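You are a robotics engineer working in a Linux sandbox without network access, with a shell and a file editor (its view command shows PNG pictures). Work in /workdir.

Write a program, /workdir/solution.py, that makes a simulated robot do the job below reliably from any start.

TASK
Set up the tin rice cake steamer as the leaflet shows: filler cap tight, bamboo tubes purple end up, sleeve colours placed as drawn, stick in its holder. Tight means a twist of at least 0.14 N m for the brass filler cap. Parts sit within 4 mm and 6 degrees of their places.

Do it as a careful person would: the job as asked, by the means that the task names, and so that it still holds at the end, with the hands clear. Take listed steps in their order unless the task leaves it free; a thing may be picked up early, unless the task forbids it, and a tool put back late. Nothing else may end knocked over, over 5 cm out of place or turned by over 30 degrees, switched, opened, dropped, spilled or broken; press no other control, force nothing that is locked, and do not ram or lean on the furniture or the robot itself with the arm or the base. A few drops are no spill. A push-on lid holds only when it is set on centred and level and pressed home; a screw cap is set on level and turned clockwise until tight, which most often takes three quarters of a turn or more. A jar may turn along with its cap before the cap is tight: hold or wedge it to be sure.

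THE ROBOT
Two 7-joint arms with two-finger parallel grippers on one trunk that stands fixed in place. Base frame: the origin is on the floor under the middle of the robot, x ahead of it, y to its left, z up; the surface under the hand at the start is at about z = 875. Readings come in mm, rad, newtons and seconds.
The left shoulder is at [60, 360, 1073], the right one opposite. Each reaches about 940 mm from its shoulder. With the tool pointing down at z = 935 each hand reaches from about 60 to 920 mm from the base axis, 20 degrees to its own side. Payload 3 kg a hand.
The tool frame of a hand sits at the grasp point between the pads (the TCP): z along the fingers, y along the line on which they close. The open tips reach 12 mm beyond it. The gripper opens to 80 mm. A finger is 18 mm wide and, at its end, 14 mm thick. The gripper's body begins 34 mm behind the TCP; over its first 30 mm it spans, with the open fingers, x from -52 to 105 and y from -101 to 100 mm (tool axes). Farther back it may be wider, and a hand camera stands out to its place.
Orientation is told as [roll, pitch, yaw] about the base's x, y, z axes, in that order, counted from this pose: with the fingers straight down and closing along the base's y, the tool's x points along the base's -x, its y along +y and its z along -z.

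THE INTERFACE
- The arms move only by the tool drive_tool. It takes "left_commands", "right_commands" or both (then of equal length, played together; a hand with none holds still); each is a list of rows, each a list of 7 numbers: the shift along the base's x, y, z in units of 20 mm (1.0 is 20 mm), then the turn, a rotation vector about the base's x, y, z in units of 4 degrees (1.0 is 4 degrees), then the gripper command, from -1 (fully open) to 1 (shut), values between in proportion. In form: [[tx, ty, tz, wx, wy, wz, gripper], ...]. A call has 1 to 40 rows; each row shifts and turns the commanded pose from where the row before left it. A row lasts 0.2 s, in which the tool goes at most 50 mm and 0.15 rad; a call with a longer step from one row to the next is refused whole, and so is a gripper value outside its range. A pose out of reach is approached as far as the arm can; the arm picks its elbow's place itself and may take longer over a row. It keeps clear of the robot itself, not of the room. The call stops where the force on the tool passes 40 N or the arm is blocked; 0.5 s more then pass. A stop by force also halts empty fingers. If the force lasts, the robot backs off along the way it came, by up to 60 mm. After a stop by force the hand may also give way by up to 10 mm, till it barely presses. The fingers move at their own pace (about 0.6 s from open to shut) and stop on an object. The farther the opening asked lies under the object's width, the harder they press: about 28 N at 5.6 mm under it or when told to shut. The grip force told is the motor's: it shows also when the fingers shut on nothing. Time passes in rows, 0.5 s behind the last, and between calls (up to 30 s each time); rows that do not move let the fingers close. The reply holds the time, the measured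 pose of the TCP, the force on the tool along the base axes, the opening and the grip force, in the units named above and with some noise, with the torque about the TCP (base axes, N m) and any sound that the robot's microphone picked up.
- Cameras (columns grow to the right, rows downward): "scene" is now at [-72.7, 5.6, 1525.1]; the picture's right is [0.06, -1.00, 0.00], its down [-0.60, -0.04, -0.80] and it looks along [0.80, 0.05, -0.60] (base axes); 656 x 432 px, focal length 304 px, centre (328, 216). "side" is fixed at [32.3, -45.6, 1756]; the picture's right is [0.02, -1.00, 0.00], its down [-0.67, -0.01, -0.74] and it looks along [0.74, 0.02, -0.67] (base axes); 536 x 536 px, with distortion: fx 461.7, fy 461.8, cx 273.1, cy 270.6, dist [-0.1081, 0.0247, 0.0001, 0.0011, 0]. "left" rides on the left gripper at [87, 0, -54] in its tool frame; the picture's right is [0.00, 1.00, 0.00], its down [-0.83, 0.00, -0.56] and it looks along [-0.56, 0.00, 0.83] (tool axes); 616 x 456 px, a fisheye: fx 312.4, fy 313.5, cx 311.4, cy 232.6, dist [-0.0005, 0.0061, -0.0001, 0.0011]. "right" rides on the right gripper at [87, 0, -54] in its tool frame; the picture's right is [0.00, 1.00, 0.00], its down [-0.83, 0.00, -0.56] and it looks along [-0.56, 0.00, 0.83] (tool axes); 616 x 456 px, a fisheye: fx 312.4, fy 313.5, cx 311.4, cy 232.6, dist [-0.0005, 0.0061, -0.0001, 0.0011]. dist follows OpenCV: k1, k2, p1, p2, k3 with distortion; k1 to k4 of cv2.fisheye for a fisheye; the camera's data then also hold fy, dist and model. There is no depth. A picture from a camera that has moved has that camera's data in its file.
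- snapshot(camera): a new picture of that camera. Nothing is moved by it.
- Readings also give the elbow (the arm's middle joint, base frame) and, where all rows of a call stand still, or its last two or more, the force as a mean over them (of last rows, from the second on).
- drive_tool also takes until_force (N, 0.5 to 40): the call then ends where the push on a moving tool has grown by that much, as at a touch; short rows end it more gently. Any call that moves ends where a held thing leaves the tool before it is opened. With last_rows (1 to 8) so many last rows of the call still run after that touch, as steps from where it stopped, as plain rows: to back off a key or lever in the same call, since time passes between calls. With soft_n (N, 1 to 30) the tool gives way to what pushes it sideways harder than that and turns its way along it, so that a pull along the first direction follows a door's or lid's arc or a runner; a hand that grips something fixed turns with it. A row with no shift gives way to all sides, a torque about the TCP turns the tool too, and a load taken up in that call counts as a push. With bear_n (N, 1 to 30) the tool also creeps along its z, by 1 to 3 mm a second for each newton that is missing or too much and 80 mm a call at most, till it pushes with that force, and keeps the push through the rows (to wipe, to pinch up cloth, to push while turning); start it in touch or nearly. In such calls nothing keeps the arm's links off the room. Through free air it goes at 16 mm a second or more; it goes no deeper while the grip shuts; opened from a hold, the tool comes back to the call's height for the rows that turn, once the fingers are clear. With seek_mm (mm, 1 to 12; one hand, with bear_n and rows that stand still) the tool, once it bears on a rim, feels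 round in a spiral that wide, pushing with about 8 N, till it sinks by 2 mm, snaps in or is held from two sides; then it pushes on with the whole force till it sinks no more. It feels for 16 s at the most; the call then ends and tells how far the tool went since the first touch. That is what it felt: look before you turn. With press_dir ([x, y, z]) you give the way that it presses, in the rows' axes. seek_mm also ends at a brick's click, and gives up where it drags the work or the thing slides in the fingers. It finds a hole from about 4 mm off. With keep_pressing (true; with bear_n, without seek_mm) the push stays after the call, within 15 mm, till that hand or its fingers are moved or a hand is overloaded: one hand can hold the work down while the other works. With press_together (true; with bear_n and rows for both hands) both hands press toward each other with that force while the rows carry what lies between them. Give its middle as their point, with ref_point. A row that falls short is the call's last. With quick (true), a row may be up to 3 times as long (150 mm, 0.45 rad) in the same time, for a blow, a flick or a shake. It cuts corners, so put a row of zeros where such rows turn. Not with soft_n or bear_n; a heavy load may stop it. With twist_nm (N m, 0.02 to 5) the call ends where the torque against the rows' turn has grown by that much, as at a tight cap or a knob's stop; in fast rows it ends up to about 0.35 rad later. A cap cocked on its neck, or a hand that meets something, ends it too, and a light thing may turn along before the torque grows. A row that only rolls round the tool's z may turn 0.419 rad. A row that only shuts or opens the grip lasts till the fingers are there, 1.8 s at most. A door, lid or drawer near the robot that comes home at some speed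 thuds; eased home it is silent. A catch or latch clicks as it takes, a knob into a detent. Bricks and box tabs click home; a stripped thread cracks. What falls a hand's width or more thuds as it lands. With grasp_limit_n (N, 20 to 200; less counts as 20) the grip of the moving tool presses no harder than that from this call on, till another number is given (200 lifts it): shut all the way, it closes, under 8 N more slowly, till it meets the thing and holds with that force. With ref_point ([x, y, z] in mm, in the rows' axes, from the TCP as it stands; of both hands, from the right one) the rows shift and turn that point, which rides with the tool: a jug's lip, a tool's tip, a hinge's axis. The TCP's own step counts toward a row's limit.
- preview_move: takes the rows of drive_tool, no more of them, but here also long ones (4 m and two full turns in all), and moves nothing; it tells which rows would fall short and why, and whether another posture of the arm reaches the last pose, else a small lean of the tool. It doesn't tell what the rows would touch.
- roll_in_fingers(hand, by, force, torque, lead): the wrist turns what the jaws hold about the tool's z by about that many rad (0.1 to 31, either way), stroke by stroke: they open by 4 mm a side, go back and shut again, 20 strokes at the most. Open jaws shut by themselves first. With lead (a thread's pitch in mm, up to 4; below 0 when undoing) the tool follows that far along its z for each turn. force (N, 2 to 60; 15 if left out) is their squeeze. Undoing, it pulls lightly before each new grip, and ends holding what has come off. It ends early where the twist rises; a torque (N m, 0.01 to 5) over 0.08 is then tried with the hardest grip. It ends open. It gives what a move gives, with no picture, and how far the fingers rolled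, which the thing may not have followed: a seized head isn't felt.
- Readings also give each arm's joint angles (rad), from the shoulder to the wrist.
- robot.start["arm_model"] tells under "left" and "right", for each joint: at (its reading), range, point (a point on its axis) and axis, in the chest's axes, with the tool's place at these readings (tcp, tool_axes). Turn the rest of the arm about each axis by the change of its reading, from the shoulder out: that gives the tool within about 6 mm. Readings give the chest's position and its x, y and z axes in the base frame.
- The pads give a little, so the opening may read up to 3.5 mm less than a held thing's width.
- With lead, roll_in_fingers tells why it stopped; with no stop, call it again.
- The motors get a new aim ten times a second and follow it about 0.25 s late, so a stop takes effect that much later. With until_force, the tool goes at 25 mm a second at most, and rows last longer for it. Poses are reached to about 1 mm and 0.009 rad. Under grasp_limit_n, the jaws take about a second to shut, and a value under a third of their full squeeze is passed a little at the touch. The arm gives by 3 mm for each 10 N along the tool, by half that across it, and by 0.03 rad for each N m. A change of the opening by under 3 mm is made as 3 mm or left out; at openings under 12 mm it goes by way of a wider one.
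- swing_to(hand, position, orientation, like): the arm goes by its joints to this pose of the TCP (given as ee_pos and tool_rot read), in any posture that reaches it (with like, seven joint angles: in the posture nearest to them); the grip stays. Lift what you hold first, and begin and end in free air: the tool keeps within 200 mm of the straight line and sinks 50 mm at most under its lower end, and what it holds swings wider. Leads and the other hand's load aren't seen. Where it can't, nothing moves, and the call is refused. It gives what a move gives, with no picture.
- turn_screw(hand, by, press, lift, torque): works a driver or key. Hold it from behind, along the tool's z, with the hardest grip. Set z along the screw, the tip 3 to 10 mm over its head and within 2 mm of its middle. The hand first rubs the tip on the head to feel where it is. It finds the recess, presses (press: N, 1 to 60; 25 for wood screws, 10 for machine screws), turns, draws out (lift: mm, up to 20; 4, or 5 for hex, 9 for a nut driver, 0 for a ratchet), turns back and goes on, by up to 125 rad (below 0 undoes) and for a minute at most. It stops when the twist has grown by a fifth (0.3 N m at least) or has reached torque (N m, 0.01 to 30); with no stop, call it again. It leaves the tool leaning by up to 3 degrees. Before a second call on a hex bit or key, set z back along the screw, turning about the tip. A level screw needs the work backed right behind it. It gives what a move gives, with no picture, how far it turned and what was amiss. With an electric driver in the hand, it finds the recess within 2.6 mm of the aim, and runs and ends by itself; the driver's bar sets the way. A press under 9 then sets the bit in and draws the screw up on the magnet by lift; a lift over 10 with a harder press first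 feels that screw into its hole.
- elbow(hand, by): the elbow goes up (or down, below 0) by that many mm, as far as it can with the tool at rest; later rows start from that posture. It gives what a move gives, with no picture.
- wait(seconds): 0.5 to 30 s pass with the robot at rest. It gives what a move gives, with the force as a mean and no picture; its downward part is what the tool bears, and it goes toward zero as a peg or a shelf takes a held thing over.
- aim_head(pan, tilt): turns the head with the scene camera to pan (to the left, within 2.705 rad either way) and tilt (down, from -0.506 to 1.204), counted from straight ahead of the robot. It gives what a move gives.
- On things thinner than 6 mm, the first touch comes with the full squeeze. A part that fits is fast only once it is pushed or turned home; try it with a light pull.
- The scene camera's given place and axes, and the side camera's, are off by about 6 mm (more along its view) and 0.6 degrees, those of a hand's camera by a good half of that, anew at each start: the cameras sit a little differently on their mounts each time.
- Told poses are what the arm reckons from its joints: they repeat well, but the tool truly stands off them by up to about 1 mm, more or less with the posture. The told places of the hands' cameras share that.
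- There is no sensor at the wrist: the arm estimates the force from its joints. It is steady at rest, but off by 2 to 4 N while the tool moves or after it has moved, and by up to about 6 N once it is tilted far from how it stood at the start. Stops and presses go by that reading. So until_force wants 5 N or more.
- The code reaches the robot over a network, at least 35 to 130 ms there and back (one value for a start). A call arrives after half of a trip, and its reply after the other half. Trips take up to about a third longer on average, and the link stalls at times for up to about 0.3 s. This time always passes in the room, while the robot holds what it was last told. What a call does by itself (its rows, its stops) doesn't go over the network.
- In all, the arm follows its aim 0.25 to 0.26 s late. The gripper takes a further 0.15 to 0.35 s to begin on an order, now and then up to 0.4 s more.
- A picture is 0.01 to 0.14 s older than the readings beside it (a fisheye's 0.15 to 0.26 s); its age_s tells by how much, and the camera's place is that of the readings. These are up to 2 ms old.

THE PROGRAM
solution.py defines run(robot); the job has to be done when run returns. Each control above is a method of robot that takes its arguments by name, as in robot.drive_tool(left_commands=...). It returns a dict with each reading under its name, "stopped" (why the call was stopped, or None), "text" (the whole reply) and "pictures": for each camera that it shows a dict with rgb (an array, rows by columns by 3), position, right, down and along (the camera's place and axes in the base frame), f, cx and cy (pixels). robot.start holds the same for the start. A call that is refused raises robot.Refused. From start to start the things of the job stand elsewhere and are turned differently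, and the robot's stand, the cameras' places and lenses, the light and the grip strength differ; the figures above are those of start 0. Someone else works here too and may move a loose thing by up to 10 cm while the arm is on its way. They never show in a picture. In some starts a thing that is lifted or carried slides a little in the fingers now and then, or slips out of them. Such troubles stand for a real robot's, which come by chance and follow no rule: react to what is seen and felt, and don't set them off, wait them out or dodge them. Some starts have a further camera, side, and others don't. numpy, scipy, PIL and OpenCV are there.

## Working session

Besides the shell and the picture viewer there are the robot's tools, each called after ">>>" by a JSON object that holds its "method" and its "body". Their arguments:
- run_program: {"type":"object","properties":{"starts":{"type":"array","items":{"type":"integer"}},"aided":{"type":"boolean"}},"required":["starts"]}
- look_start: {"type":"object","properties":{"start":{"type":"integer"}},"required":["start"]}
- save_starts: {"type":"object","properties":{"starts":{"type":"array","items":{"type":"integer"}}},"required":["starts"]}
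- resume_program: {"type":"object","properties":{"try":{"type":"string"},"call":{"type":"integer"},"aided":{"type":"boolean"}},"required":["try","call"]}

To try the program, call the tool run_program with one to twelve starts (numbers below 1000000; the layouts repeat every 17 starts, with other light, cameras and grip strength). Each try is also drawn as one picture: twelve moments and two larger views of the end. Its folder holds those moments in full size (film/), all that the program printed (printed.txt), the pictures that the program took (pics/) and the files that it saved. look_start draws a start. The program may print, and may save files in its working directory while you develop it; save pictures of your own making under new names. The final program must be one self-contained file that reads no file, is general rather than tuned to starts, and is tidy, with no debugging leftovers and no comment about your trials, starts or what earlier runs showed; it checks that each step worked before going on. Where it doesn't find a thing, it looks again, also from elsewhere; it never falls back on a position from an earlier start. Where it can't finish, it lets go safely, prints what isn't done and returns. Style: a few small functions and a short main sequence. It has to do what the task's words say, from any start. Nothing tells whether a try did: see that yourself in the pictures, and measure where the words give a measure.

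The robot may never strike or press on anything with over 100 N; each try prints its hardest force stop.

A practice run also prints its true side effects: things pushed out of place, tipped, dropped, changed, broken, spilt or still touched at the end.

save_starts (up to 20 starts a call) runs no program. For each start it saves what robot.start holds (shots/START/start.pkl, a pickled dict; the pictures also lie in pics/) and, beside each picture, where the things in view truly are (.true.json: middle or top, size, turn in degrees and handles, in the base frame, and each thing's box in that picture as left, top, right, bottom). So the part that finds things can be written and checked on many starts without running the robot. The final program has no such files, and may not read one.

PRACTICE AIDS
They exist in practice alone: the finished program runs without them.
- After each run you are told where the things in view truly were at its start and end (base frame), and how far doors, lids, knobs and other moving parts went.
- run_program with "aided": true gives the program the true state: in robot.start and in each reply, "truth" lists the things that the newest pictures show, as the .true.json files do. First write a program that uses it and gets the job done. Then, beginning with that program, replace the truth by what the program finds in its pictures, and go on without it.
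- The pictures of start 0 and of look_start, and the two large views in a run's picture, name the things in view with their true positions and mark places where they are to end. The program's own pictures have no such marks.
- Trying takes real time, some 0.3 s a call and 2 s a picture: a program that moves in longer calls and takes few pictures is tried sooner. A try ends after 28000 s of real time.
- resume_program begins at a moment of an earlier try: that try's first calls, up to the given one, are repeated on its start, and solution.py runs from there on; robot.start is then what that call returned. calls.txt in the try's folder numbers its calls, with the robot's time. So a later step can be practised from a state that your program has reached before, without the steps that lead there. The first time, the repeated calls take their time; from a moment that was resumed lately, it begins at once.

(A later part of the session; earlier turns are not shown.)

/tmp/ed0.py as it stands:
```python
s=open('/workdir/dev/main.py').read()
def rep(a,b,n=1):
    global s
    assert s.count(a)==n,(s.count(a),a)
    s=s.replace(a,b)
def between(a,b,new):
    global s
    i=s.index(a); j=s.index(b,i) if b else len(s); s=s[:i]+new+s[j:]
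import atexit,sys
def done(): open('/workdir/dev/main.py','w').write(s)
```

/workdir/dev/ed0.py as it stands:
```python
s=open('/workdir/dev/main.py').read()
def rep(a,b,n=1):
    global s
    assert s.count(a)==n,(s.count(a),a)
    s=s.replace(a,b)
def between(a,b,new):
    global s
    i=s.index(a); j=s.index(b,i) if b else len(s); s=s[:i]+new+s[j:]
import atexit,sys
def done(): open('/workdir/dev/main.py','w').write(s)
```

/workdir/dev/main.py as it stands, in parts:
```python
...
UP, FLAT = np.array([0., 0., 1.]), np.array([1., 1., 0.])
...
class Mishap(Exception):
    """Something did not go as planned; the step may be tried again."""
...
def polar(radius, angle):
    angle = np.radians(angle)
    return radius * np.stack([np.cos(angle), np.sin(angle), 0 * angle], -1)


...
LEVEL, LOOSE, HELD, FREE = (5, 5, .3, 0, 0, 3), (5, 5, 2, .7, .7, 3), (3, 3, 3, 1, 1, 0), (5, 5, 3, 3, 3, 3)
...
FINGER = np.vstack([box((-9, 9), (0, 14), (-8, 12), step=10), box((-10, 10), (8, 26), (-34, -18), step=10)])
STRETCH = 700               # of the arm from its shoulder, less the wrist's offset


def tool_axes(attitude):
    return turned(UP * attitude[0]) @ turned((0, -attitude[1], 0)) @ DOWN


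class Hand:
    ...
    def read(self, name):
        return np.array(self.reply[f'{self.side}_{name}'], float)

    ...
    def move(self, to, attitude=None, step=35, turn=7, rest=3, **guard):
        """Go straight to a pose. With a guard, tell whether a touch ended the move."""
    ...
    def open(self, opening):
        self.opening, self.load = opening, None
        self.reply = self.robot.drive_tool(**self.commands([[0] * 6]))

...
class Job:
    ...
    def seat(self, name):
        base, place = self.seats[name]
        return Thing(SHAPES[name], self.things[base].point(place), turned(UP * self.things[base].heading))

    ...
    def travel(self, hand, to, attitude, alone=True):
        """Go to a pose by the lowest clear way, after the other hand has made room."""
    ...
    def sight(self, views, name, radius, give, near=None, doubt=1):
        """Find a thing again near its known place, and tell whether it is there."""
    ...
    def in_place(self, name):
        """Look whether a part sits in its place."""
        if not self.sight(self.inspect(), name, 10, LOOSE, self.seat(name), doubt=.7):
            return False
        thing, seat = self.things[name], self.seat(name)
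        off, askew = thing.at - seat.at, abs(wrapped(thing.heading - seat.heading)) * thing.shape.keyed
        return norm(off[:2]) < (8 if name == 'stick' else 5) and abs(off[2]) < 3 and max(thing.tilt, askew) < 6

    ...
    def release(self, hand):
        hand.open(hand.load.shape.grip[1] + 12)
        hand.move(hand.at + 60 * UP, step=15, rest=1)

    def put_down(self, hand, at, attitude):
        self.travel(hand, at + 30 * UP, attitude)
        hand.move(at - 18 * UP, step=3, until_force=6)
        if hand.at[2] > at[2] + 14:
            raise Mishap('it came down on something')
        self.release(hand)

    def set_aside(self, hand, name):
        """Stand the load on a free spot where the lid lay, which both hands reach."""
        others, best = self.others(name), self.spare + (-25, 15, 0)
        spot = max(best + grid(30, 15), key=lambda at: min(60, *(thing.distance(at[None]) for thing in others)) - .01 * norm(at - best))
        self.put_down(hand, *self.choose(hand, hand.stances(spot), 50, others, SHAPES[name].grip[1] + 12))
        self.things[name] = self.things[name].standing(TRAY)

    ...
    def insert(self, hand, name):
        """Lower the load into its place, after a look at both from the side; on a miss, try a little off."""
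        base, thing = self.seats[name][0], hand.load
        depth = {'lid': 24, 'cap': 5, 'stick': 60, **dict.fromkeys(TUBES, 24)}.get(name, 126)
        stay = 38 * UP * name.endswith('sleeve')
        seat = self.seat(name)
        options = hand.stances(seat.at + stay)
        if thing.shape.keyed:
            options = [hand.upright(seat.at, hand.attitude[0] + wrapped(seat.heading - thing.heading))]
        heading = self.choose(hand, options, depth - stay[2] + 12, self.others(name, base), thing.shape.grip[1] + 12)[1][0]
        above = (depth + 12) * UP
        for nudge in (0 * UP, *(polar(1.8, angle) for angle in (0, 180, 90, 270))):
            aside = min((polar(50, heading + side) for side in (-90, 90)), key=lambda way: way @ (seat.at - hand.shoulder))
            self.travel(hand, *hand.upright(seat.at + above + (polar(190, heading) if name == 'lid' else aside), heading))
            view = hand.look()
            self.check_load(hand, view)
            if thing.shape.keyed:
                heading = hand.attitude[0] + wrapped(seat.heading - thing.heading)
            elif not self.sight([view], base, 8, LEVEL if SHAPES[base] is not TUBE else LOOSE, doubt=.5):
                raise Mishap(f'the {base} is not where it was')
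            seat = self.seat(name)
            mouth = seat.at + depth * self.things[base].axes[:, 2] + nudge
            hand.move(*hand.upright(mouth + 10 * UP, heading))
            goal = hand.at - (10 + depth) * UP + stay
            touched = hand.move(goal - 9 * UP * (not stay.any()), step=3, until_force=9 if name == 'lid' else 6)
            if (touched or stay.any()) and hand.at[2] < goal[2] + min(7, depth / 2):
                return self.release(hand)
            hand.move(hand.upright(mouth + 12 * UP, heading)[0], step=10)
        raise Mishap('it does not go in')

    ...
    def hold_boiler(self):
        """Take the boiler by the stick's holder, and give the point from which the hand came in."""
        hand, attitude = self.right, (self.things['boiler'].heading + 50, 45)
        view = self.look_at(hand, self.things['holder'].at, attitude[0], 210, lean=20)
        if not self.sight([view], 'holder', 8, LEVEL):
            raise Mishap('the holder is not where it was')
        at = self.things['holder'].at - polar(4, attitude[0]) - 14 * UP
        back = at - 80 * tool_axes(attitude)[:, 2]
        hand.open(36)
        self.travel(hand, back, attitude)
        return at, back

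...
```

```bash
cd /workdir; cat > /tmp/e.py <<'E'
exec(open('/workdir/dev/ed0.py').read())
rep("if not self.sight([view], 'holder', 8, LEVEL):","if not self.sight([view], 'holder', 8, LEVEL, doubt=.6):")
rep("self.seat(name), doubt=.7):","self.seat(name), doubt=.6):")
between('''        self.travel(hand, at + 30 * UP, attitude)
''','''    def set_aside''','''        for nudge in NUDGES:
            self.travel(hand, at + nudge + 38 * UP, attitude)
            hand.move(at + nudge - 18 * UP, step=3, until_force=6)
            if hand.at[2] < at[2] + 14:
                return self.release(hand)
        raise Mishap('it came down on something')

''')
rep("for nudge in (0 * UP, *(polar(1.8, angle) for angle in (0, 180, 90, 270))):","for nudge in NUDGES:")
rep('''def tool_axes(attitude):''','''def tool_axes(attitude):''')
rep('''less the wrist's offset
''','''less the wrist's offset
NUDGES = [0 * UP, *polar(1.8, np.array([0, 180, 90, 270]))]
''')
done()
E
dev/py /tmp/e.py; dev/ex 034_start32 "came down on" 24 150
```

```text
While putting it back: it came down on something
   SEE stick #100 right r300 0.24 LOW by search [ 701.8 -390.2  881.1] d tilt 0.2 ERR [ 67.  -41.   79.6] tt 87 2.0s
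   SEE stick #100 right r200 0.54 by search [ 721.1 -366.2  885.3] d tilt 87.5 ERR [0.7 1.3 0.2] tt 87 55.2s
   SEE stick #102 right r14 0.63 by search [ 721.1 -366.1  887.4] d[0.  0.1 2.1] tilt 87.8 ERR [0.6 1.1 1.7] tt 87 0.1s
   CHOOSE right [ 565.7 -333.1  902.4] [168.   0.] room 15.4 stretch 429
   SEE stick #104 right r14 0.17 LOW by pick [ 721.  -366.4  887.1] d[-0.1 -0.3 -0.2] tilt 88.0 ERR [0.4 0.9 1.2] tt 87 0.3s
put in the stick: it is no longer there
   SEE stick #108 right r300 0.23 LOW by search [ 688.8 -391.1  881.2] d tilt 0.5 ERR [ 54.1 -42.8  79.7] tt 87 2.0s
   SEE stick #108 right r200 0.57 by search [ 721.3 -364.2  886.2] d tilt 87.2 ERR [0.6 2.1 1.4] tt 87 55.8s
   SEE stick #110 right r14 0.27 LOW by search [ 725.6 -367.1  884.4] d[ 4.4 -2.9 -1.8] tilt 87.1 ERR [ 5.2  0.2 -0.1] tt 87 0.1s
   SEE stick #112 left r14 0.08 LOW by search [ 721.2 -366.7  884.6] d[-0.1 -2.5 -1.6] tilt 87.0 ERR [0.7 0.2 0.2] tt 87 0.1s
   SEE stick #114 right r300 0.15 LOW by search [ 687.2 -347.6  880.5] d tilt 0.1 ERR [52.   1.4 79. ] tt 87 2.1s
   SEE stick #114 right r200 0.28 by search [ 618.6 -163.5  886. ] d tilt 89.5 ERR [-23.1  98.3  -2.2] tt 87 57.0s
   SEE stick #116 right r14 0.13 LOW by search [ 617.  -163.5  885.1] d[-1.6 -0.  -1. ] tilt 90.1 ERR [-23.7  98.2  -4.1] tt 87 0.1s
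   SEE stick #118 left r14 0.01 LOW by search [ 619.7 -167.9  884.9] d[ 1.1 -4.5 -1.1] tilt 90.7 ERR [-20.8  93.8  -5.1] tt 87 0.1s
   SEE stick #120 right r300 0.13 LOW by search [594.2 -32.5 880.9] d tilt 0.0 ERR [-40.9 316.5  79.4] tt 87 2.1s
   SEE stick #120 right r200 0.20 LOW by search [585.7  19.8 885.6] d tilt 90.4 ERR [-38.8 281.9  -3.9] tt 87 54.8s
   SEE stick #122 right r300 0.11 LOW by search [ 731.2 -345.8  880.8] d tilt 0.1 ERR [96.   3.2 79.3] tt 87 2.1s
   SEE stick #122 right r200 0.20 LOW by search [ 721.7 -224.9  885.5] d tilt 90.1 ERR [76.2 37.3 -3.5] tt 87 54.7s
   SEE stick #124 right r300 0.36 by search [ 607.1 -206.   881. ] d tilt 0.0 ERR [-28.  143.   79.5] tt 87 2.0s
   SEE stick #124 right r200 0.23 LOW by search [ 431.9 -193.9  885.6] d tilt 90.9 ERR [-115.6  155.3   -4.7] tt 87 55.3s
   CHOOSE right [ 607. -206. 1040.] [15.7 28. ] room 116.2 stretch 428
   SEE stick #126 right r14 0.00 LOW by pick [ 614.9 -208.8  880.6] d[ 7.9 -2.8 -0.4] tilt 4.1 ERR [-24.6 135.9  78.9] tt 87 0.3s
put in the stick: it is no longer there
```

```bash
cd /workdir; wc -l dev/main.py; sed -n 1,330p dev/main.py
```

```text
974 dev/main.py
"""Set up the rice cake steamer as its leaflet shows: lid, filler cap, tubes, sleeves, stick.

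Parts are found by matching models made of circles and cylinders to the hand cameras' pictures.
The right hand passes parts to the left one by way of the spot that the lid leaves free on the tray.
Lengths are in mm and angles in degrees. A hand's attitude is its (heading, forward lean).
"""
from contextlib import contextmanager, suppress
from dataclasses import dataclass, replace
from itertools import product

import cv2
import numpy as np
from numpy.linalg import norm
from scipy.spatial.transform import Rotation

UP, FLAT = np.array([0., 0., 1.]), np.array([1., 1., 0.])
COUNTER, TRAY = 875, 881
HEIGHTS = {'boiler': COUNTER, 'leaflet': 936}
TIGHT = .14                 # N m
TRIES = 8


class Mishap(Exception):
    """Something did not go as planned; the step may be tried again."""


@contextmanager
def tolerated(title):
    try:
        yield
    except Mishap as mishap:
        print(f'{title}: {mishap}')


def polar(radius, angle):
    angle = np.radians(angle)
    return radius * np.stack([np.cos(angle), np.sin(angle), 0 * angle], -1)


def turned(vector):
    return Rotation.from_rotvec(np.asarray(vector, float), degrees=True).as_matrix()


def turn_between(old, new):
    return Rotation.from_matrix(new @ old.T).as_rotvec(degrees=True)


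def bearing(vector):
    return np.degrees(np.arctan2(vector[1], vector[0]))


def wrapped(angle):
    return (angle + 180) % 360 - 180


def unit(vectors):
    return vectors / (norm(vectors, axis=-1, keepdims=True) + 1e-12)


def grid(radius, step):
    line = np.arange(-(radius // step), radius // step + 1) * step
    return np.array([(x, y, 0.) for x in line for y in line])


def box(*sides, step):
    lines = [np.linspace(low, high, int((high - low) / step) + 2) for low, high in sides]
    return np.array(list(product(*lines)))


# ---------------------------------------------------------------- the parts

@dataclass(eq=False)
class Shape:
    """A part in its own frame: the origin is the middle of its foot, z points up along it."""
    solids: list = ()       # cylinders: x, y, radius, bottom, top, radius of the bore
    rings: list = ()        # circles that show as edges: x, y, radius, z
    paint: list = ()        # circles that show in a colour: x, y, radius, z, colour
    lit: list = ()          # the same for a part that lies, if its flank looks lighter then
    foot: list = ()         # more rings, which give weight to the foot of a long part in the hand
    bulk: list = ()         # more cylinders, only to keep clear of
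    matt: bool = True       # whether the sides of the cylinders show as edges
    keyed: bool = False     # whether its heading matters
    least: float = .42      # the likeness from which it counts as seen
    grip: tuple = ()        # height of the grip, width there, leans of the hand
    play: list = ((0, 0, 0),)   # turns by which it may be off its known pose
    mark: object = None     # a shape that shows at one of its ends only

    @property
    def length(self):
        return self.solids[0][3] + self.solids[-1][4]


SOCKETS = [polar(50, angle)[:2] for angle in (65, -65, 180)]
PIPE_AT, HOLDER_AT = polar(55, 0)[:2], polar(96.5, -130)[:2]
SCALE = .415                # of the leaflet's view from above
SWIVEL = [UP * angle for angle in (0, -6, 6)]

BOILER = Shape([(0, 0, 79.5, 0, 105, 77.5), (*PIPE_AT, 8.7, 20, 118, 0), (*HOLDER_AT, 8.2, 25, 83, 0)],
               [(0, 0, 76.7, 105.8), (0, 0, 79.9, 105), (*PIPE_AT, 5.5, 120), (*HOLDER_AT, 5.7, 84)],
               [(0, 0, 76, 85, 'tin'), (*PIPE_AT, 3, 105, 'warm')],
               bulk=[(0, y, 30, 0, 93, 0) for y in (-90, 90)], keyed=True, play=SWIVEL)
PIPE = Shape([(0, 0, 8.7, -11, -3, 0)], [(0, 0, 5.5, 0)], [(0, 0, 7, -2, 'warm')])
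HOLDER = Shape([(0, 0, 8.2, -59, -1, 0)], [(0, 0, 5.7, 0)], [(0, 0, 2, 0, 'dark')], matt=False)
LID = Shape([(0, 0, 82.6, 8.5, 10, 0)] + [(*at, 19, 10, 34, 18) for at in SOCKETS],
            [(0, 0, 82.6, 10.1), (*PIPE_AT, 9.9, 10.3)]
            + [(*at, *ring) for at in SOCKETS for ring in ((15.9, 32.3), (19.2, 33.3), (4.7, 10.6))],
            [(0, 0, 74, 10, 'tin')], bulk=[(0, 0, 77, 0, 10, 0)], matt=False, keyed=True, play=SWIVEL,
            grip=(26, 39, (10, 20)))
CAP = Shape([(0, 0, 15.9, 1, 31, 0)], [(0, 0, 15.5, 31.8), (0, 0, 15.7, .8)], [(0, 0, 9, 20, 'brass')],
            grip=(27, 31, (12, 0, 24)), mark=Shape(rings=[(0, 0, 10, 0)]))
TUBE = Shape([(0, 0, 15, 2, 148, 11)], [(0, 0, 13.7, 150.1), (0, 0, 11, 150.2), (0, 0, 14.8, 1)],
             [(0, 0, 5, 145, 'purple'), (0, 0, 12.5, 148, 'warm'), (0, 0, 8, 60, 'warm')],
             grip=(132, 30, (20, 30)), mark=Shape([], [(0, 0, 11, 150)], [(0, 0, 4, 146, 'purple')]))
SLEEVES = {colour: Shape([(0, 0, 20.5, 1, 70, 18.5)],
                         [(0, 0, 20.4, 69.8), (0, 0, 15.7, 68.5), (0, 0, 20.5, 61), (0, 0, 20.8, 9.7), (0, 0, 20.4, .8)],
                         [(0, 0, 18.8, 68, colour)], grip=(64, 40, (20, 30))) for colour in ('red', 'blue', 'yellow')}
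STICK = Shape([(0, 0, 4, 2, 139, 0), (0, 0, 8, 142, 174, 0)], [(0, 0, 6.8, 175.4), (0, 0, 7.4, 141), (0, 0, 3.9, .8)],
              [(0, 0, 3, 146, 'brown'), (0, 0, 3, 172, 'warm'), (0, 0, 1, 110, 'warm')],
              [(0, 0, 4, 149, 'tan'), (0, 0, 4, 165, 'tan'), (0, 0, 1, 30, 'pale'), (0, 0, 1, 110, 'pale')],
              [(0, 0, 3.9, .8)] * 3, least=.35, grip=(159, 15, (28, 38)), play=grid(3, 3))
LEAFLET = Shape([], [(0, 0, 34.5, 0), (*SCALE * PIPE_AT, 6.7, 0)] + [(*SCALE * at, 8.7, 0) for at in SOCKETS],
                [(*SCALE * PIPE_AT, 3, 0, 'warm')] + [(*SCALE * at, 1.5, 0, 'purple') for at in SOCKETS],
                bulk=[(x, y, 35, -120, 0, 0) for x in range(-40, 215, 35) for y in range(-30, 200, 55)], least=.3)
TUBES = ['left tube', 'right tube', 'front tube']
SHAPES = {'boiler': BOILER, 'leaflet': LEAFLET, 'pipe': PIPE, 'holder': HOLDER, 'lid': LID, **dict.fromkeys(TUBES, TUBE),
          **{colour + ' sleeve': shape for colour, shape in SLEEVES.items()}, 'cap': CAP, 'stick': STICK}
PARTS = [name for name, shape in SHAPES.items() if shape.grip]

# The least and the most hue, saturation and brightness; white has the brightness 1.
COLOURS = {'tin': ((-30, 0, 0), (330, .3, 9)), 'dark': ((-30, 0, 0), (330, 1, .35)), 'warm': ((20, .35, 0), (50, 1, 9)),
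           'brass': ((32, .62, .12), (50, 1, 9)), 'brown': ((18, .4, 0), (40, 1, .4)),
           'tan': ((18, .4, 0), (38, 1, .58)), 'pale': ((30, .35, .58), (50, 1, 9)),
           'purple': ((255, .22, 0), (330, 1, 9)), 'yellow': ((33, .4, 0), (55, 1, 9)),
           'red': ((-25, .25, 0), (15, 1, 9)), 'blue': ((200, .2, 0), (250, 1, 9))}

# How freely a fit may shift a thing along x, y and z and turn it about them.
LEVEL, LOOSE, HELD, FREE = (5, 5, .3, 0, 0, 3), (5, 5, 2, .7, .7, 3), (3, 3, 3, 1, 1, 0), (5, 5, 3, 3, 3, 3)


class Thing:
    """A shape at a place. score tells how well it was last seen there; a lost thing is no longer there."""

    def __init__(self, shape, at, axes=np.eye(3)):
        self.shape, self.at, self.axes = shape, np.array(at, float), axes
        self.score, self.lost = 0, False

    @property
    def heading(self):
        return bearing(self.axes[:, 0])

    @property
    def tilt(self):
        return np.degrees(np.arccos(np.clip(self.axes[2, 2], -1, 1)))

    @property
    def lying(self):
        return self.tilt > 45

    @property
    def middle(self):
        return self.point(UP * self.shape.length / 2)

    def standing(self, height):
        return Thing(self.shape, self.at * FLAT + height * UP, turned(UP * self.heading))

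    def flipped(self):
        return Thing(self.shape, self.point(UP * self.shape.length), self.axes * (1, -1, -1))

    def point(self, local):
        return self.at + np.asarray(local, float) @ self.axes.T

    def local(self, points):
        return (points - self.at) @ self.axes

    def distance(self, points):
        x, y, radius, bottom, top, _ = np.array([*self.shape.solids, *self.shape.bulk]).T
        u, v, w = self.local(points).T[..., None]
        return np.maximum(np.hypot(u - x, v - y) - radius, np.maximum(w - top, bottom - w)).min()

    def hides(self, points, eye):
        """Tell for each point whether this thing is in its way to the eye."""
        points = self.local(points)
        rays, hidden = unit(self.local(eye) - points) + 1e-9, np.zeros(len(points), bool)
        for x, y, radius, bottom, top, bore in self.shape.solids:
            off, flat = points[:, :2] - (x, y), (rays[:, :2] ** 2).sum(1)
            nearest = -(off * rays[:, :2]).sum(1) / flat
            miss = (off ** 2).sum(1) - flat * nearest ** 2
            half = np.sqrt(np.maximum((radius - .4) ** 2 - miss, 0) / flat)
            ends = np.sort((np.array([[bottom + .3], [top - .3]]) - points[:, 2]) / rays[:, 2], 0)
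            enters, leaves = np.maximum(nearest - half, ends[0]).clip(0), np.minimum(nearest + half, ends[1])
            hidden |= (enters < leaves) & (miss + flat * np.maximum(nearest - enters, leaves - nearest) ** 2 > bore ** 2)
        return hidden

    def outline(self, eye, others=(), gap=2.5):
        """Give points on the edges that the eye can see, and the way that the edge runs at each."""
        points, ways = [], []
        for x, y, radius, z in self.shape.rings:
            angles = np.linspace(0, 360, int(25 * radius ** .5 / gap), endpoint=False)
            points.append((x, y, z) + polar(radius, angles))
            ways.append(polar(1, angles + 90))
        for (x, y, radius, bottom, top, _), side in product(self.shape.solids if self.shape.matt else (), (-1, 1)):
            sight = self.local(eye)[:2] - (x, y)
            if norm(sight) > radius:
                heights = np.arange(bottom + 2, top - 1, 1.5 * gap)[:, None]
                angle = bearing(sight) + side * np.degrees(np.arccos(radius / norm(sight)))
                points.append((x, y, 0) + polar(radius, angle) + heights * UP)
                ways.append(0 * heights + UP)
        points, ways = self.point(np.vstack(points)), np.vstack(ways) @ self.axes.T
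        seen = ~np.any([thing.hides(points, eye) for thing in (self, *others)], 0)
        return points[seen], ways[seen]


def laid(shape, floor, way):
    """Give a shape that lies with its middle over a point of the floor and its top toward a bearing."""
    return Thing(shape, floor + UP * shape.solids[-1][2] - polar(shape.length / 2, way), turned(UP * way) @ turned((0, 90, 0)))


def joined(base, parts):
    """Give one thing made of a base and the parts that stand upright on it."""
    solids, rings = list(base.shape.solids), list(base.shape.rings)
    for part in parts:
        x, y, z = base.local(part.at)
        solids += [np.add(solid, (x, y, 0, z, z, 0)) for solid in part.shape.solids]
        rings += [np.add(ring, (x, y, 0, z)) for ring in part.shape.rings]
    return Thing(replace(base.shape, solids=solids, rings=rings), base.at, base.axes)


# ---------------------------------------------------------------- seeing

def sample(image, pixels, outside=0):
    return cv2.remap(image, pixels.astype(np.float32), None, cv2.INTER_LINEAR, borderValue=outside)


class View:
    """A hand camera's picture. mount is the shift and turn by which the camera sits off its told place."""

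    def __init__(self, picture, mount):
        self.picture, self.mount = picture, mount
        self.told = Rotation.from_matrix([picture[axis] for axis in ('right', 'down', 'along')]).as_matrix()
        rgb = picture['rgb'].astype(np.float32)
        white = rgb[rgb.min(2) >= np.percentile(rgb.min(2), 70)].mean(0)
        self.rgb = cv2.GaussianBlur(rgb / white, (0, 0), .7)
        across, down = (cv2.Sobel(self.rgb, -1, *order, scale=1 / 8) for order in ((1, 0), (0, 1)))
        grain = np.dstack([(across ** 2 - down ** 2).sum(2), 2 * (across * down).sum(2)])
        self.grain = cv2.GaussianBlur(grain / ((across ** 2 + down ** 2).sum(2, keepdims=True) + .02 ** 2), (0, 0), 1)
        hsv = cv2.cvtColor(self.rgb, cv2.COLOR_RGB2HSV)
        hsv[..., 0] = (hsv[..., 0] + 30) % 360 - 30
        self.masks = {colour: cv2.inRange(hsv, *bounds) for colour, bounds in COLOURS.items()}

    @property
    def eye(self):
        return self.picture['position'] + self.mount[:3] @ self.told

    def project(self, points):
        lens, ahead = self.picture, (points - self.eye) @ (self.told.T @ turned(self.mount[3:]))
        aside = np.hypot(ahead[..., 0], ahead[..., 1]) + 1e-9
        angle = np.arctan2(aside, ahead[..., 2])
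        scale = angle * np.polyval([*lens['dist'][::-1], 1], angle ** 2) / aside
        return ahead[..., :2] * scale[..., None] * (lens['f'], lens['fy']) + (lens['cx'], lens['cy'])

    def shows(self, pixels):
        return ((pixels > 4) & (pixels < np.array(self.rgb.shape[1::-1]) - 5)).all(-1)

    def normals(self, points, ways):
        return unit(self.project(points + .1 * ways) - self.project(points))[:, ::-1] * (1, -1)

    def edges(self, pixels, normals, reach):
        """Tell how far along each normal the best edge lies, and how plain it is."""
        steps = np.arange(-reach - .5, reach + .6, .5)
        line = sample(self.rgb, pixels[:, None] + steps[:, None] * normals[:, None])
        slope, steps = norm(line[:, 2:] - line[:, :-2], axis=2), steps[2:-2]
        before, here, after = slope[:, :-2], slope[:, 1:-1], slope[:, 2:]
        peaks = (here > before) * (here >= after) * np.sqrt(here) * np.exp(-(steps / reach) ** 2)
        best = np.arange(len(pixels)), peaks.argmax(1)
        shift = steps[best[1]] + .25 * (before - after)[best] / np.minimum((before - 2 * here + after)[best], -1e-9)
        found = (peaks[best] > 0) & self.shows(pixels)
        return found * shift, found * here[best] ** 2 / (here[best] ** 2 + .04 ** 2)

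    def misfit(self, thing, others, reach):
        """Give for each point of the outline: how it follows the thing and the mount, its miss, its weight."""
        points, ways = thing.outline(self.eye, others)
        if not len(points):
            return np.zeros((0, 14))
        pixels, normals = self.project(points), self.normals(points, ways)
        slope = np.stack([((self.project(points + step) - pixels) * normals).sum(1) * 10 for step in .1 * np.eye(3)], 1)
        return np.column_stack([slope, np.radians(np.cross(points - thing.at, slope)), -slope @ self.told.T,
                                -np.radians(np.cross(points - self.eye, slope)) @ self.told.T,
                                *self.edges(pixels, normals, reach)])

    def likeness(self, thing, others=(), shifts=np.zeros((1, 3))):
        """Rate, up to 1, how well edges and colours agree with the thing at each of the shifts."""
        points, ways = thing.outline(self.eye, others, gap=4)
        if not len(points):
            return np.zeros(len(shifts))
        x, y = self.normals(points, ways).T
        score = (sample(self.grain, self.project(points + shifts[:, None])) * np.c_[x * x - y * y, 2 * x * y]).sum((1, 2))
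        whole = len(thing.outline(self.eye, gap=4)[0] if others else points)
        score /= max(self.shows(self.project(points)).sum(), .4 * whole)
        for x, y, radius, z, colour in thing.lying and thing.shape.lit or thing.shape.paint:
            if colour != 'purple' or unit(thing.local(self.eye) - (x, y, z))[2] > .3:
                points = thing.point((x, y, z) + polar(radius, np.arange(0, 360, 30))) + shifts[:, None]
                score *= np.minimum(1, .2 + sample(self.masks[colour], self.project(points), 255).mean(1) / 200)
        return score


def fit(views, thing, give, others=(), reaches=(6, 4, 3, 2.5, 2.5), mount_give=(0,) * 6):
    """Move the thing, and with mount_give the camera too, till its outline lies on the pictures' edges."""
    give, total = np.r_[give, mount_give], np.zeros(12)
    for reach in reaches:
        table = np.vstack([view.misfit(thing, others, reach) for view in views])
        rows, misses, step = table[:, :12] * give, table[:, 12], np.zeros(12)
        for scale in np.linspace(1, .25, 6) * reach:
            weighted = rows.T * table[:, 13] / (2 + 2 * ((misses - rows @ step) / scale) ** 2) ** 2
            step = np.linalg.solve(weighted @ rows + np.eye(12), weighted @ misses - total)
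        total += step
        step *= give
        thing.at, thing.axes = thing.at + step[:3], turned(step[3:6]) @ thing.axes
        views[0].mount += step[6:]


def detect(views, poses, radius, give, others=(), doubt=1):
    """Find a thing within a radius of one of the given poses, or give None."""
    shape, shifts, guesses, wide = poses[0].shape, grid(min(radius, 25), 2), [], radius > 25

    def free(thing):
        return not wide or all(other.distance(thing.point(np.outer((.5, .9), UP * shape.length))) > 8 for other in others)

    for pose, cell in product(poses, grid(radius + 24, 50)):
        thing = Thing(shape, pose.at + cell, pose.axes)
        if views[0].shows(views[0].project(thing.point(UP * shape.rings[0][3]))):
```

```bash
cd /workdir; sed -n 331,660p dev/main.py
```

```text
            thing.at += shifts[views[0].likeness(thing, () if wide else others, shifts).argmax()]
            if free(thing):
                guesses.append((sum(view.likeness(thing)[0] for view in views), thing))
    guesses = [thing for _, thing in sorted(guesses, key=lambda guess: -guess[0])[:12]]
    for thing in guesses:
        fit(views, thing, give, others)
        thing.score = np.mean([view.likeness(thing, others) for view in views]) * free(thing)
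    return max((thing for thing in guesses if thing.score >= shape.least * doubt), key=lambda thing: thing.score, default=None)


def discover(views, shape, around, others):
    """Find a shape that stands anywhere near a point, at its height, or give None."""
    if shape is LEAFLET:
        poses = [Thing(shape, around, turned(UP * heading) @ turned((0, -60, 0))) for heading in (-12, 0, 12)]
        return detect(views, poses, 300, FREE)
    if not shape.keyed:
        return detect(views, [Thing(shape, around)], 300, LOOSE, others)
    rim = replace(shape, solids=shape.solids[:1], rings=shape.rings[:1], paint=shape.paint[:1])
    rim = detect(views, [Thing(rim, around)], 300, LOOSE)
    return rim and detect(views, [Thing(shape, rim.at, turned(UP * heading)) for heading in range(0, 360, 5)], 3, LOOSE)


def discover_fallen(views, shape, around, others):
    """Find a shape that lies on the tray or the counter near a point, or give None."""
    poses = [laid(shape, around * FLAT + UP * (TRAY + COUNTER) / 2, way) for way in range(0, 360, 6)]
    return detect(views, poses, 200, FREE, others, doubt=.8)


def refind_held(view, thing, pinch, across):
    """Give the pose of a thing that may have slid or swung about the point where it is pinched."""
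    shape, guesses = replace(thing.shape, rings=[*thing.shape.rings, *thing.shape.foot]), []
    slides = np.arange(-32, 8)[:, None] * thing.axes[:, 2]
    for ahead, turn in product((-4, 0, 4), np.unique(np.multiply(shape.play, FLAT), axis=0)):
        at = pinch + turned(turn) @ (thing.at - pinch) + ahead * np.cross(across, thing.axes[:, 2])
        guess = Thing(shape, at, turned(turn) @ thing.axes)
        guess.at += slides[view.likeness(guess, shifts=slides).argmax()]
        fit([view], guess, HELD, reaches=(8, 6, 4, 3, 2.5, 2.5))
        misses, weights = view.misfit(guess, (), 3).T[12:]
        guesses.append((np.mean(weights / (1 + misses ** 2)) - .003 * norm(guess.at - thing.at), guess.at, guess.axes))
    return max(guesses, key=lambda guess: guess[0])[1:]


# ---------------------------------------------------------------- moving

DOWN = np.diag([-1., 1., -1.])
CAMERA, GAZE = np.array([87., 0., -54.]), unit(np.array([-.4, 0., 1.]))
BODY = np.vstack([box((-32, 32), (-102, 102), (-90, -34), step=14), box((32, 105), (-16, 16), (-75, -34), step=14),
                  box((-50, -46), (-20, 20), (-70, -46), step=14), box((-55, 55), (-55, 55), (-260, -100), step=40)])
FINGER = np.vstack([box((-9, 9), (0, 14), (-8, 12), step=10), box((-10, 10), (8, 26), (-34, -18), step=10)])
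STRETCH = 700               # of the arm from its shoulder, less the wrist's offset
NUDGES = [0 * UP, *polar(1.8, np.array([0, 180, 90, 270]))]


def tool_axes(attitude):
    return turned(UP * attitude[0]) @ turned((0, -attitude[1], 0)) @ DOWN


class Hand:
    """An arm with its gripper and camera. at, attitude and axes are its commanded pose."""

    def __init__(self, robot, side):
        self.robot, self.side, self.reply = robot, side, robot.start
        self.outward = 1 if side == 'left' else -1
        self.shoulder = np.array(robot.start['chest position']) + (60, 360 * self.outward, 0)
        self.home, self.posture = np.array([520., 380 * self.outward, 1210]), self.read('joint angles')
        self.mount, self.attitude, self.opening = np.zeros(6), np.zeros(2), 80
        self.load = self.hold = self.origin = None
        self.take_pose()

    def read(self, name):
        return np.array(self.reply[f'{self.side}_{name}'], float)

    def take_pose(self):
        self.at = self.read('ee_pos')
        self.axes = Rotation.from_euler('xyz', self.read('tool_rot')).as_matrix() @ DOWN
        heading = self.attitude[0] + wrapped(bearing(self.axes[:, 1]) - 90 - self.attitude[0])
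        self.attitude = np.array([heading, bearing((-self.axes[2, 2], self.axes[:, 2] @ polar(1, heading)))])

    def commands(self, rows):
        return {self.side + '_commands': [[*map(float, row), 1 - self.opening / 40] for row in rows]}

    def plan(self, to, attitude, step=35, turn=7):
        askew, swing = turn_between(tool_axes(self.attitude), self.axes), attitude - self.attitude
        shares = np.linspace(0, 1, int(max(norm(to - self.at) / step, (abs(swing).sum() + norm(askew)) / turn)) + 2)
        axes = [turned(askew * (1 - share)) @ tool_axes(self.attitude + share * swing) for share in shares]
        return [[*(to - self.at) * shares[1] / 20, *turn_between(old, new) / 4] for old, new in zip(axes, axes[1:])]

    def move(self, to, attitude=None, step=35, turn=7, rest=3, **guard):
        """Go straight to a pose. With a guard, tell whether a touch ended the move."""
        attitude = self.attitude if attitude is None else np.array(attitude, float)
        rows = self.plan(to, attitude, step, turn) + [[0] * 6] * rest
        for first in range(0, len(rows), 40):
            self.reply = self.robot.drive_tool(**self.commands(rows[first:first + 40]), **guard)
            if self.reply['stopped']:
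                break
        stopped, short = self.reply['stopped'], 'out of reach' in self.reply['text'] and norm(self.read('ee_pos') - to) > 2
        self.at, self.attitude, self.axes = np.array(to, float), attitude, tool_axes(attitude)
        if stopped or short or norm(self.read('ee_pos') - to) > 1.6:
            self.take_pose()
        if self.load:
            self.load.at, self.load.axes = self.at + self.axes @ self.hold.at, self.axes @ self.hold.axes
            if 'left the tool' in (stopped or '') or self.read('width') < self.load.shape.grip[1] - 6:
                self.load.lost, self.load = True, None
                raise Mishap('it slipped out of the fingers')
        if (stopped and not guard) or (short and not stopped):
            raise Mishap(f'the {self.side} arm did not get through')
        return bool(stopped)

    def relax(self):
        """Bring the shoulder back to its usual posture, if it has drifted far from that."""
        if abs(self.read('joint angles') - self.posture)[[0, 2]].sum() > 1.2:
            with suppress(self.robot.Refused):
                self.reply = self.robot.swing_to(hand=self.side, position=self.at.tolist(), like=self.posture.tolist(),
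                                                 orientation=self.read('tool_rot').tolist())
                self.take_pose()

    def open(self, opening):
        self.opening, self.load = opening, None
        self.reply = self.robot.drive_tool(**self.commands([[0] * 6]))

    def grip(self, width):
        self.open(0)
        if abs(self.read('width') - width) > 4:
            self.open(width + 14)
            raise Mishap('the fingers missed it')

    def carry(self, thing):
        """Note how a thing sits in the fingers."""
        self.load, self.hold = thing, Thing(thing.shape, (thing.at - self.at) @ self.axes, self.axes.T @ thing.axes)

    def placing(self, at, attitude):
        """Give the pose at an attitude that brings the load's foot to a point."""
        return at - tool_axes(attitude) @ self.hold.at, attitude

    def upright(self, at, heading):
        """Give the pose at a heading in which the load stands at a point, as upright as the camera's bracket allows."""
        lean = bearing((-self.hold.axes[2, 2], -self.hold.axes[0, 2]))
        return self.placing(at, (heading, min(lean, 14 + self.load.shape.grip[0] / 2)))

    def stances(self, at):
        return [self.upright(at, heading) for heading in self.headings(at)]

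    def headings(self, at):
        """List the headings that the hand can take at a point, the easier first."""
        return [bearing(at - self.shoulder) + side for side in sorted(range(-110, 111, 10), key=abs)]

    def unwound(self, at, heading):
        """Add or take off a full turn, so that the heading is within the wrist's range at a point."""
        middle = bearing(at - self.shoulder) - 45 * self.outward
        return middle + wrapped(heading - middle)

    def allows(self, at, attitude):
        """Tell whether the wrist stays on the shoulder's side of the hand, unless the hand leans little."""
        return abs(attitude[1]) < 20 or tool_axes(attitude)[:, 2] @ unit((at - self.shoulder) * FLAT) > .6 * np.sin(np.radians(abs(attitude[1])))

    def span(self, at):
        return norm((at - self.shoulder) * FLAT)

    def look(self):
        return View(self.robot.snapshot(camera=self.side)['pictures'][self.side], self.mount)

    def stretch(self, at, attitude):
        along = tool_axes(attitude)[:, 2]
        wrist = at - 207 * along - self.shoulder
        return np.hypot(wrist @ along, norm(np.cross(wrist, along)) - 88)

    def reaches(self, high, low, attitude):
        rows = self.plan(high, np.array(attitude, float), 80, 15) + [[*(low - high) / 20, 0, 0, 0]]
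        return 'fall short' not in self.robot.preview_move(**self.commands(rows))['text']

    def room(self, at, attitude, things, opening=None):
        """Tell how far the hand would be from the things and the counter; with no opening given, its load too."""
        finger = FINGER + (0, (opening or self.read('width')) / 2, 0)
        points = [BODY, finger, finger * (1, -1, 1)]
        if self.load and not opening:
            points += [self.hold.point((x, y, z) + polar(radius, np.arange(0, 360, 30)))
                       for x, y, radius, bottom, top, _ in (*self.load.shape.solids, *self.load.shape.bulk) for z in (bottom, top)]
        points = at + np.vstack(points) @ tool_axes(attitude).T
        return min([points[:, 2].min() - COUNTER] + [thing.distance(points) for thing in things])

    def merit(self, at, attitude, rise, things, opening):
        """Rate a pose by the room for the open hand, less what the arm lacks to reach it and to rise from it."""
        stretch = max(self.stretch(at, attitude), self.stretch(at + rise * UP, attitude))
        return min(self.room(at, attitude, things, opening), 12) + min(0, STRETCH - stretch)


# ---------------------------------------------------------------- the job

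class Job:
    """What is known of the counter, and the moves that build the steamer on it."""

    def __init__(self, robot):
        self.robot, self.left, self.right = robot, Hand(robot, 'left'), Hand(robot, 'right')
        self.things, self.fitted, self.spare = {}, [], None
        self.seats = {'lid': ('boiler', (0, 0, 98)), 'pipe': ('lid', (*PIPE_AT, 22)), 'holder': ('lid', (*HOLDER_AT, -14)),
                      'cap': ('pipe', (0, 0, -5)), 'stick': ('holder', (0, 0, -60)),
                      **{tube: ('lid', (*at, 10)) for tube, at in zip(TUBES, SOCKETS)}}

    def others(self, *names):
        return [thing for name, thing in self.things.items() if name not in names and not thing.lost]

    def nearer(self, at):
        return min((self.left, self.right), key=lambda hand: hand.span(at))

    def seat(self, name):
        base, place = self.seats[name]
        return Thing(SHAPES[name], self.things[base].point(place), turned(UP * self.things[base].heading))

    # -- getting about

    def travel(self, hand, to, attitude, alone=True):
        """Go to a pose by the lowest clear way, after the other hand has made room."""
        if alone:
            self.make_way(hand)
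        things = [thing for thing in self.others() if thing is not hand.load]
        for height in np.arange(min(hand.at[2], to[2]), 1300, 10):
            start, end = (at * FLAT + UP * max(at[2], height) for at in (hand.at, to))
            if all(hand.room(start + share * (end - start), hand.attitude + share * (attitude - hand.attitude), things) > 10
                   for share in np.linspace(0, 1, 16)):
                break
        if start[2] > hand.at[2] + 1:
            hand.move(start, step=25, rest=1)
        if end[2] > to[2] + 1:
            hand.move(end, attitude, rest=1)
        hand.move(to, attitude)

    def park(self, hand):
        if norm(hand.at - hand.home) > 5:
            self.travel(hand, hand.home, (0, 0), alone=False)
            hand.relax()

    def make_way(self, hand):
        self.park(self.right if hand is self.left else self.left)

    def choose(self, hand, options, rise, things, opening):
        """Pick from poses, the better first, one with room for the open hand and in reach from above."""
        self.make_way(hand)
        ranked = sorted(((hand.merit(*option, rise, things, opening) - .05 * rank, *option) for rank, option in enumerate(options)),
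                        key=lambda option: -option[0])
        for _, at, attitude in ranked[:12]:
            if hand.room(at, attitude, things, opening) > 1 and hand.reaches(at + rise * UP, at, attitude):
                return at, attitude
        raise Mishap(f'there is no room for the {hand.side} hand')

    def look_at(self, hand, point, heading, distance, lean=0):
        for farther, more in product((0, 40, 80), (0, 10, 20, 30)):
            attitude = (heading, lean + more)
            to = point - tool_axes(attitude) @ (CAMERA + (distance + farther) * GAZE)
            if hand.stretch(to, attitude) < STRETCH and hand.room(to, attitude, self.others(), 80) > 20:
                self.travel(hand, to, attitude)
                hand.open(80)
                return hand.look()
        raise Mishap(f'the {hand.side} hand cannot look there')

    # -- finding things

    def lookouts(self, hand, around):
        """Give pairs of views of the counter round a point, each from another side."""
        for offset, heading in ((0, 0), (-100, 30), (100, -30), (0, 60), (0, -60)):
            middle = around * FLAT + (0, offset, TRAY)
            with tolerated('While searching'):
                yield middle, [self.look_at(hand, middle + polar(side, heading + 90), heading, 410) for side in (-50, 50)]

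    def search(self, hand, names, around, height=TRAY):
        """Look for things till all are found. A round part that was seen before may have fallen over since."""
        missing, decoys = list(names), []
        for middle, views in self.lookouts(hand, around):
            for name in list(missing):
                shape, others = SHAPES[name], self.others(*missing)
                thing = discover(views, shape, middle * FLAT + UP * HEIGHTS.get(name, height), others)
                if name in self.things and shape.grip and not shape.keyed and not (thing and thing.score > .6):
                    fallen = discover_fallen(views, shape, middle, others + decoys)
                    if fallen and not (thing and thing.score > fallen.score):
                        decoys.append(fallen)
                        thing = self.examine(fallen, others) or thing
                if thing:
                    self.things[name] = thing
                    missing.remove(name)
            if not missing:
                return
        raise Mishap('cannot find the ' + ', '.join(missing))

    def examine(self, thing, others):
        """Look closely along a lying part. Give it with its top at the right end, or None if it isn't there."""
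        mark = thing.shape.mark
        for hand in sorted((self.left, self.right), key=lambda hand: hand.span(thing.middle)):
            ahead = bearing(thing.middle - hand.shoulder)
            side = wrapped(2 * (bearing(thing.axes[:, 2]) - ahead)) / 2
            with tolerated('While looking closely'):
                views = [self.look_at(hand, thing.middle, ahead + turn, 220, lean=20) for turn in (side, side - np.copysign(50, side))]
                found = detect(views, [thing], 14, FREE, others, doubt=.9)
                if found and mark:
                    near, far = sorted((found, found.flipped()), key=lambda end: norm(end.point(UP * mark.rings[0][3]) - views[0].eye))
                    return near if views[0].likeness(Thing(mark, near.at, near.axes), shifts=grid(2, 1)).max() > .4 else far
                if found:
                    return found

    def sight(self, views, name, radius, give, near=None, doubt=1):
        """Find a thing again near its known place, and tell whether it is there."""
        near = near or self.things[name]
        poses = [Thing(near.shape, near.at, turned(turn) @ near.axes) for turn in near.shape.play]
        found = list(filter(None, (detect(views, [pose], radius, give, self.others(name, 'boiler'), doubt) for pose in poses)))
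        if found:
            self.things[name] = max(found, key=lambda thing: thing.score - .02 * norm(turn_between(near.axes, thing.axes)))
        return bool(found)

    def calibrate(self, hand):
        """Learn how the camera sits on the hand, from views of the lid all round, near and far."""
        lid = self.things['lid'] = self.things['lid'].standing(TRAY)
        ahead = bearing(lid.at - hand.shoulder)
        views = [self.look_at(hand, lid.at, ahead + side, distance)
                 for side, distance in ((55, 270), (0, 360), (-55, 270), (-20, 170))]
        fit(views, lid, (30, 30, .3, 0, 0, 10), self.others('lid'), (14, 12, 10, 8, 6, 6, 4, 3, 2.5, 2.5), (3, 3, 3, .35, .35, .35))
        if min(view.likeness(lid) for view in views) < LID.least:
            hand.mount[:] = 0
            raise Mishap('the views of the lid do not agree')

    def survey(self):
        self.search(self.left, ['boiler', 'leaflet'], np.array([700, 280, 0]))
        self.search(self.right, PARTS, np.array([700, -180, 0]))
        self.calibrate(self.right)
        self.calibrate(self.left)
        tubes = sorted((self.things[name] for name in TUBES), key=lambda tube: -tube.at[1])
        self.things.update(zip(TUBES, tubes))
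        holes = [thing.at[:2] for thing in (*tubes, self.things['stick'])]
        line = np.linspace(holes[0] + 10 * unit(holes[0] - holes[-1]), holes[-1], 8)
        rack = Shape([(*at, 26, 0, 28, 0) for at in holes], bulk=[(*at, 32, 0, 28, 0) for at in line])
        self.things['rack'] = Thing(rack, TRAY * UP)
        self.spare = self.things['lid'].at.copy()
```

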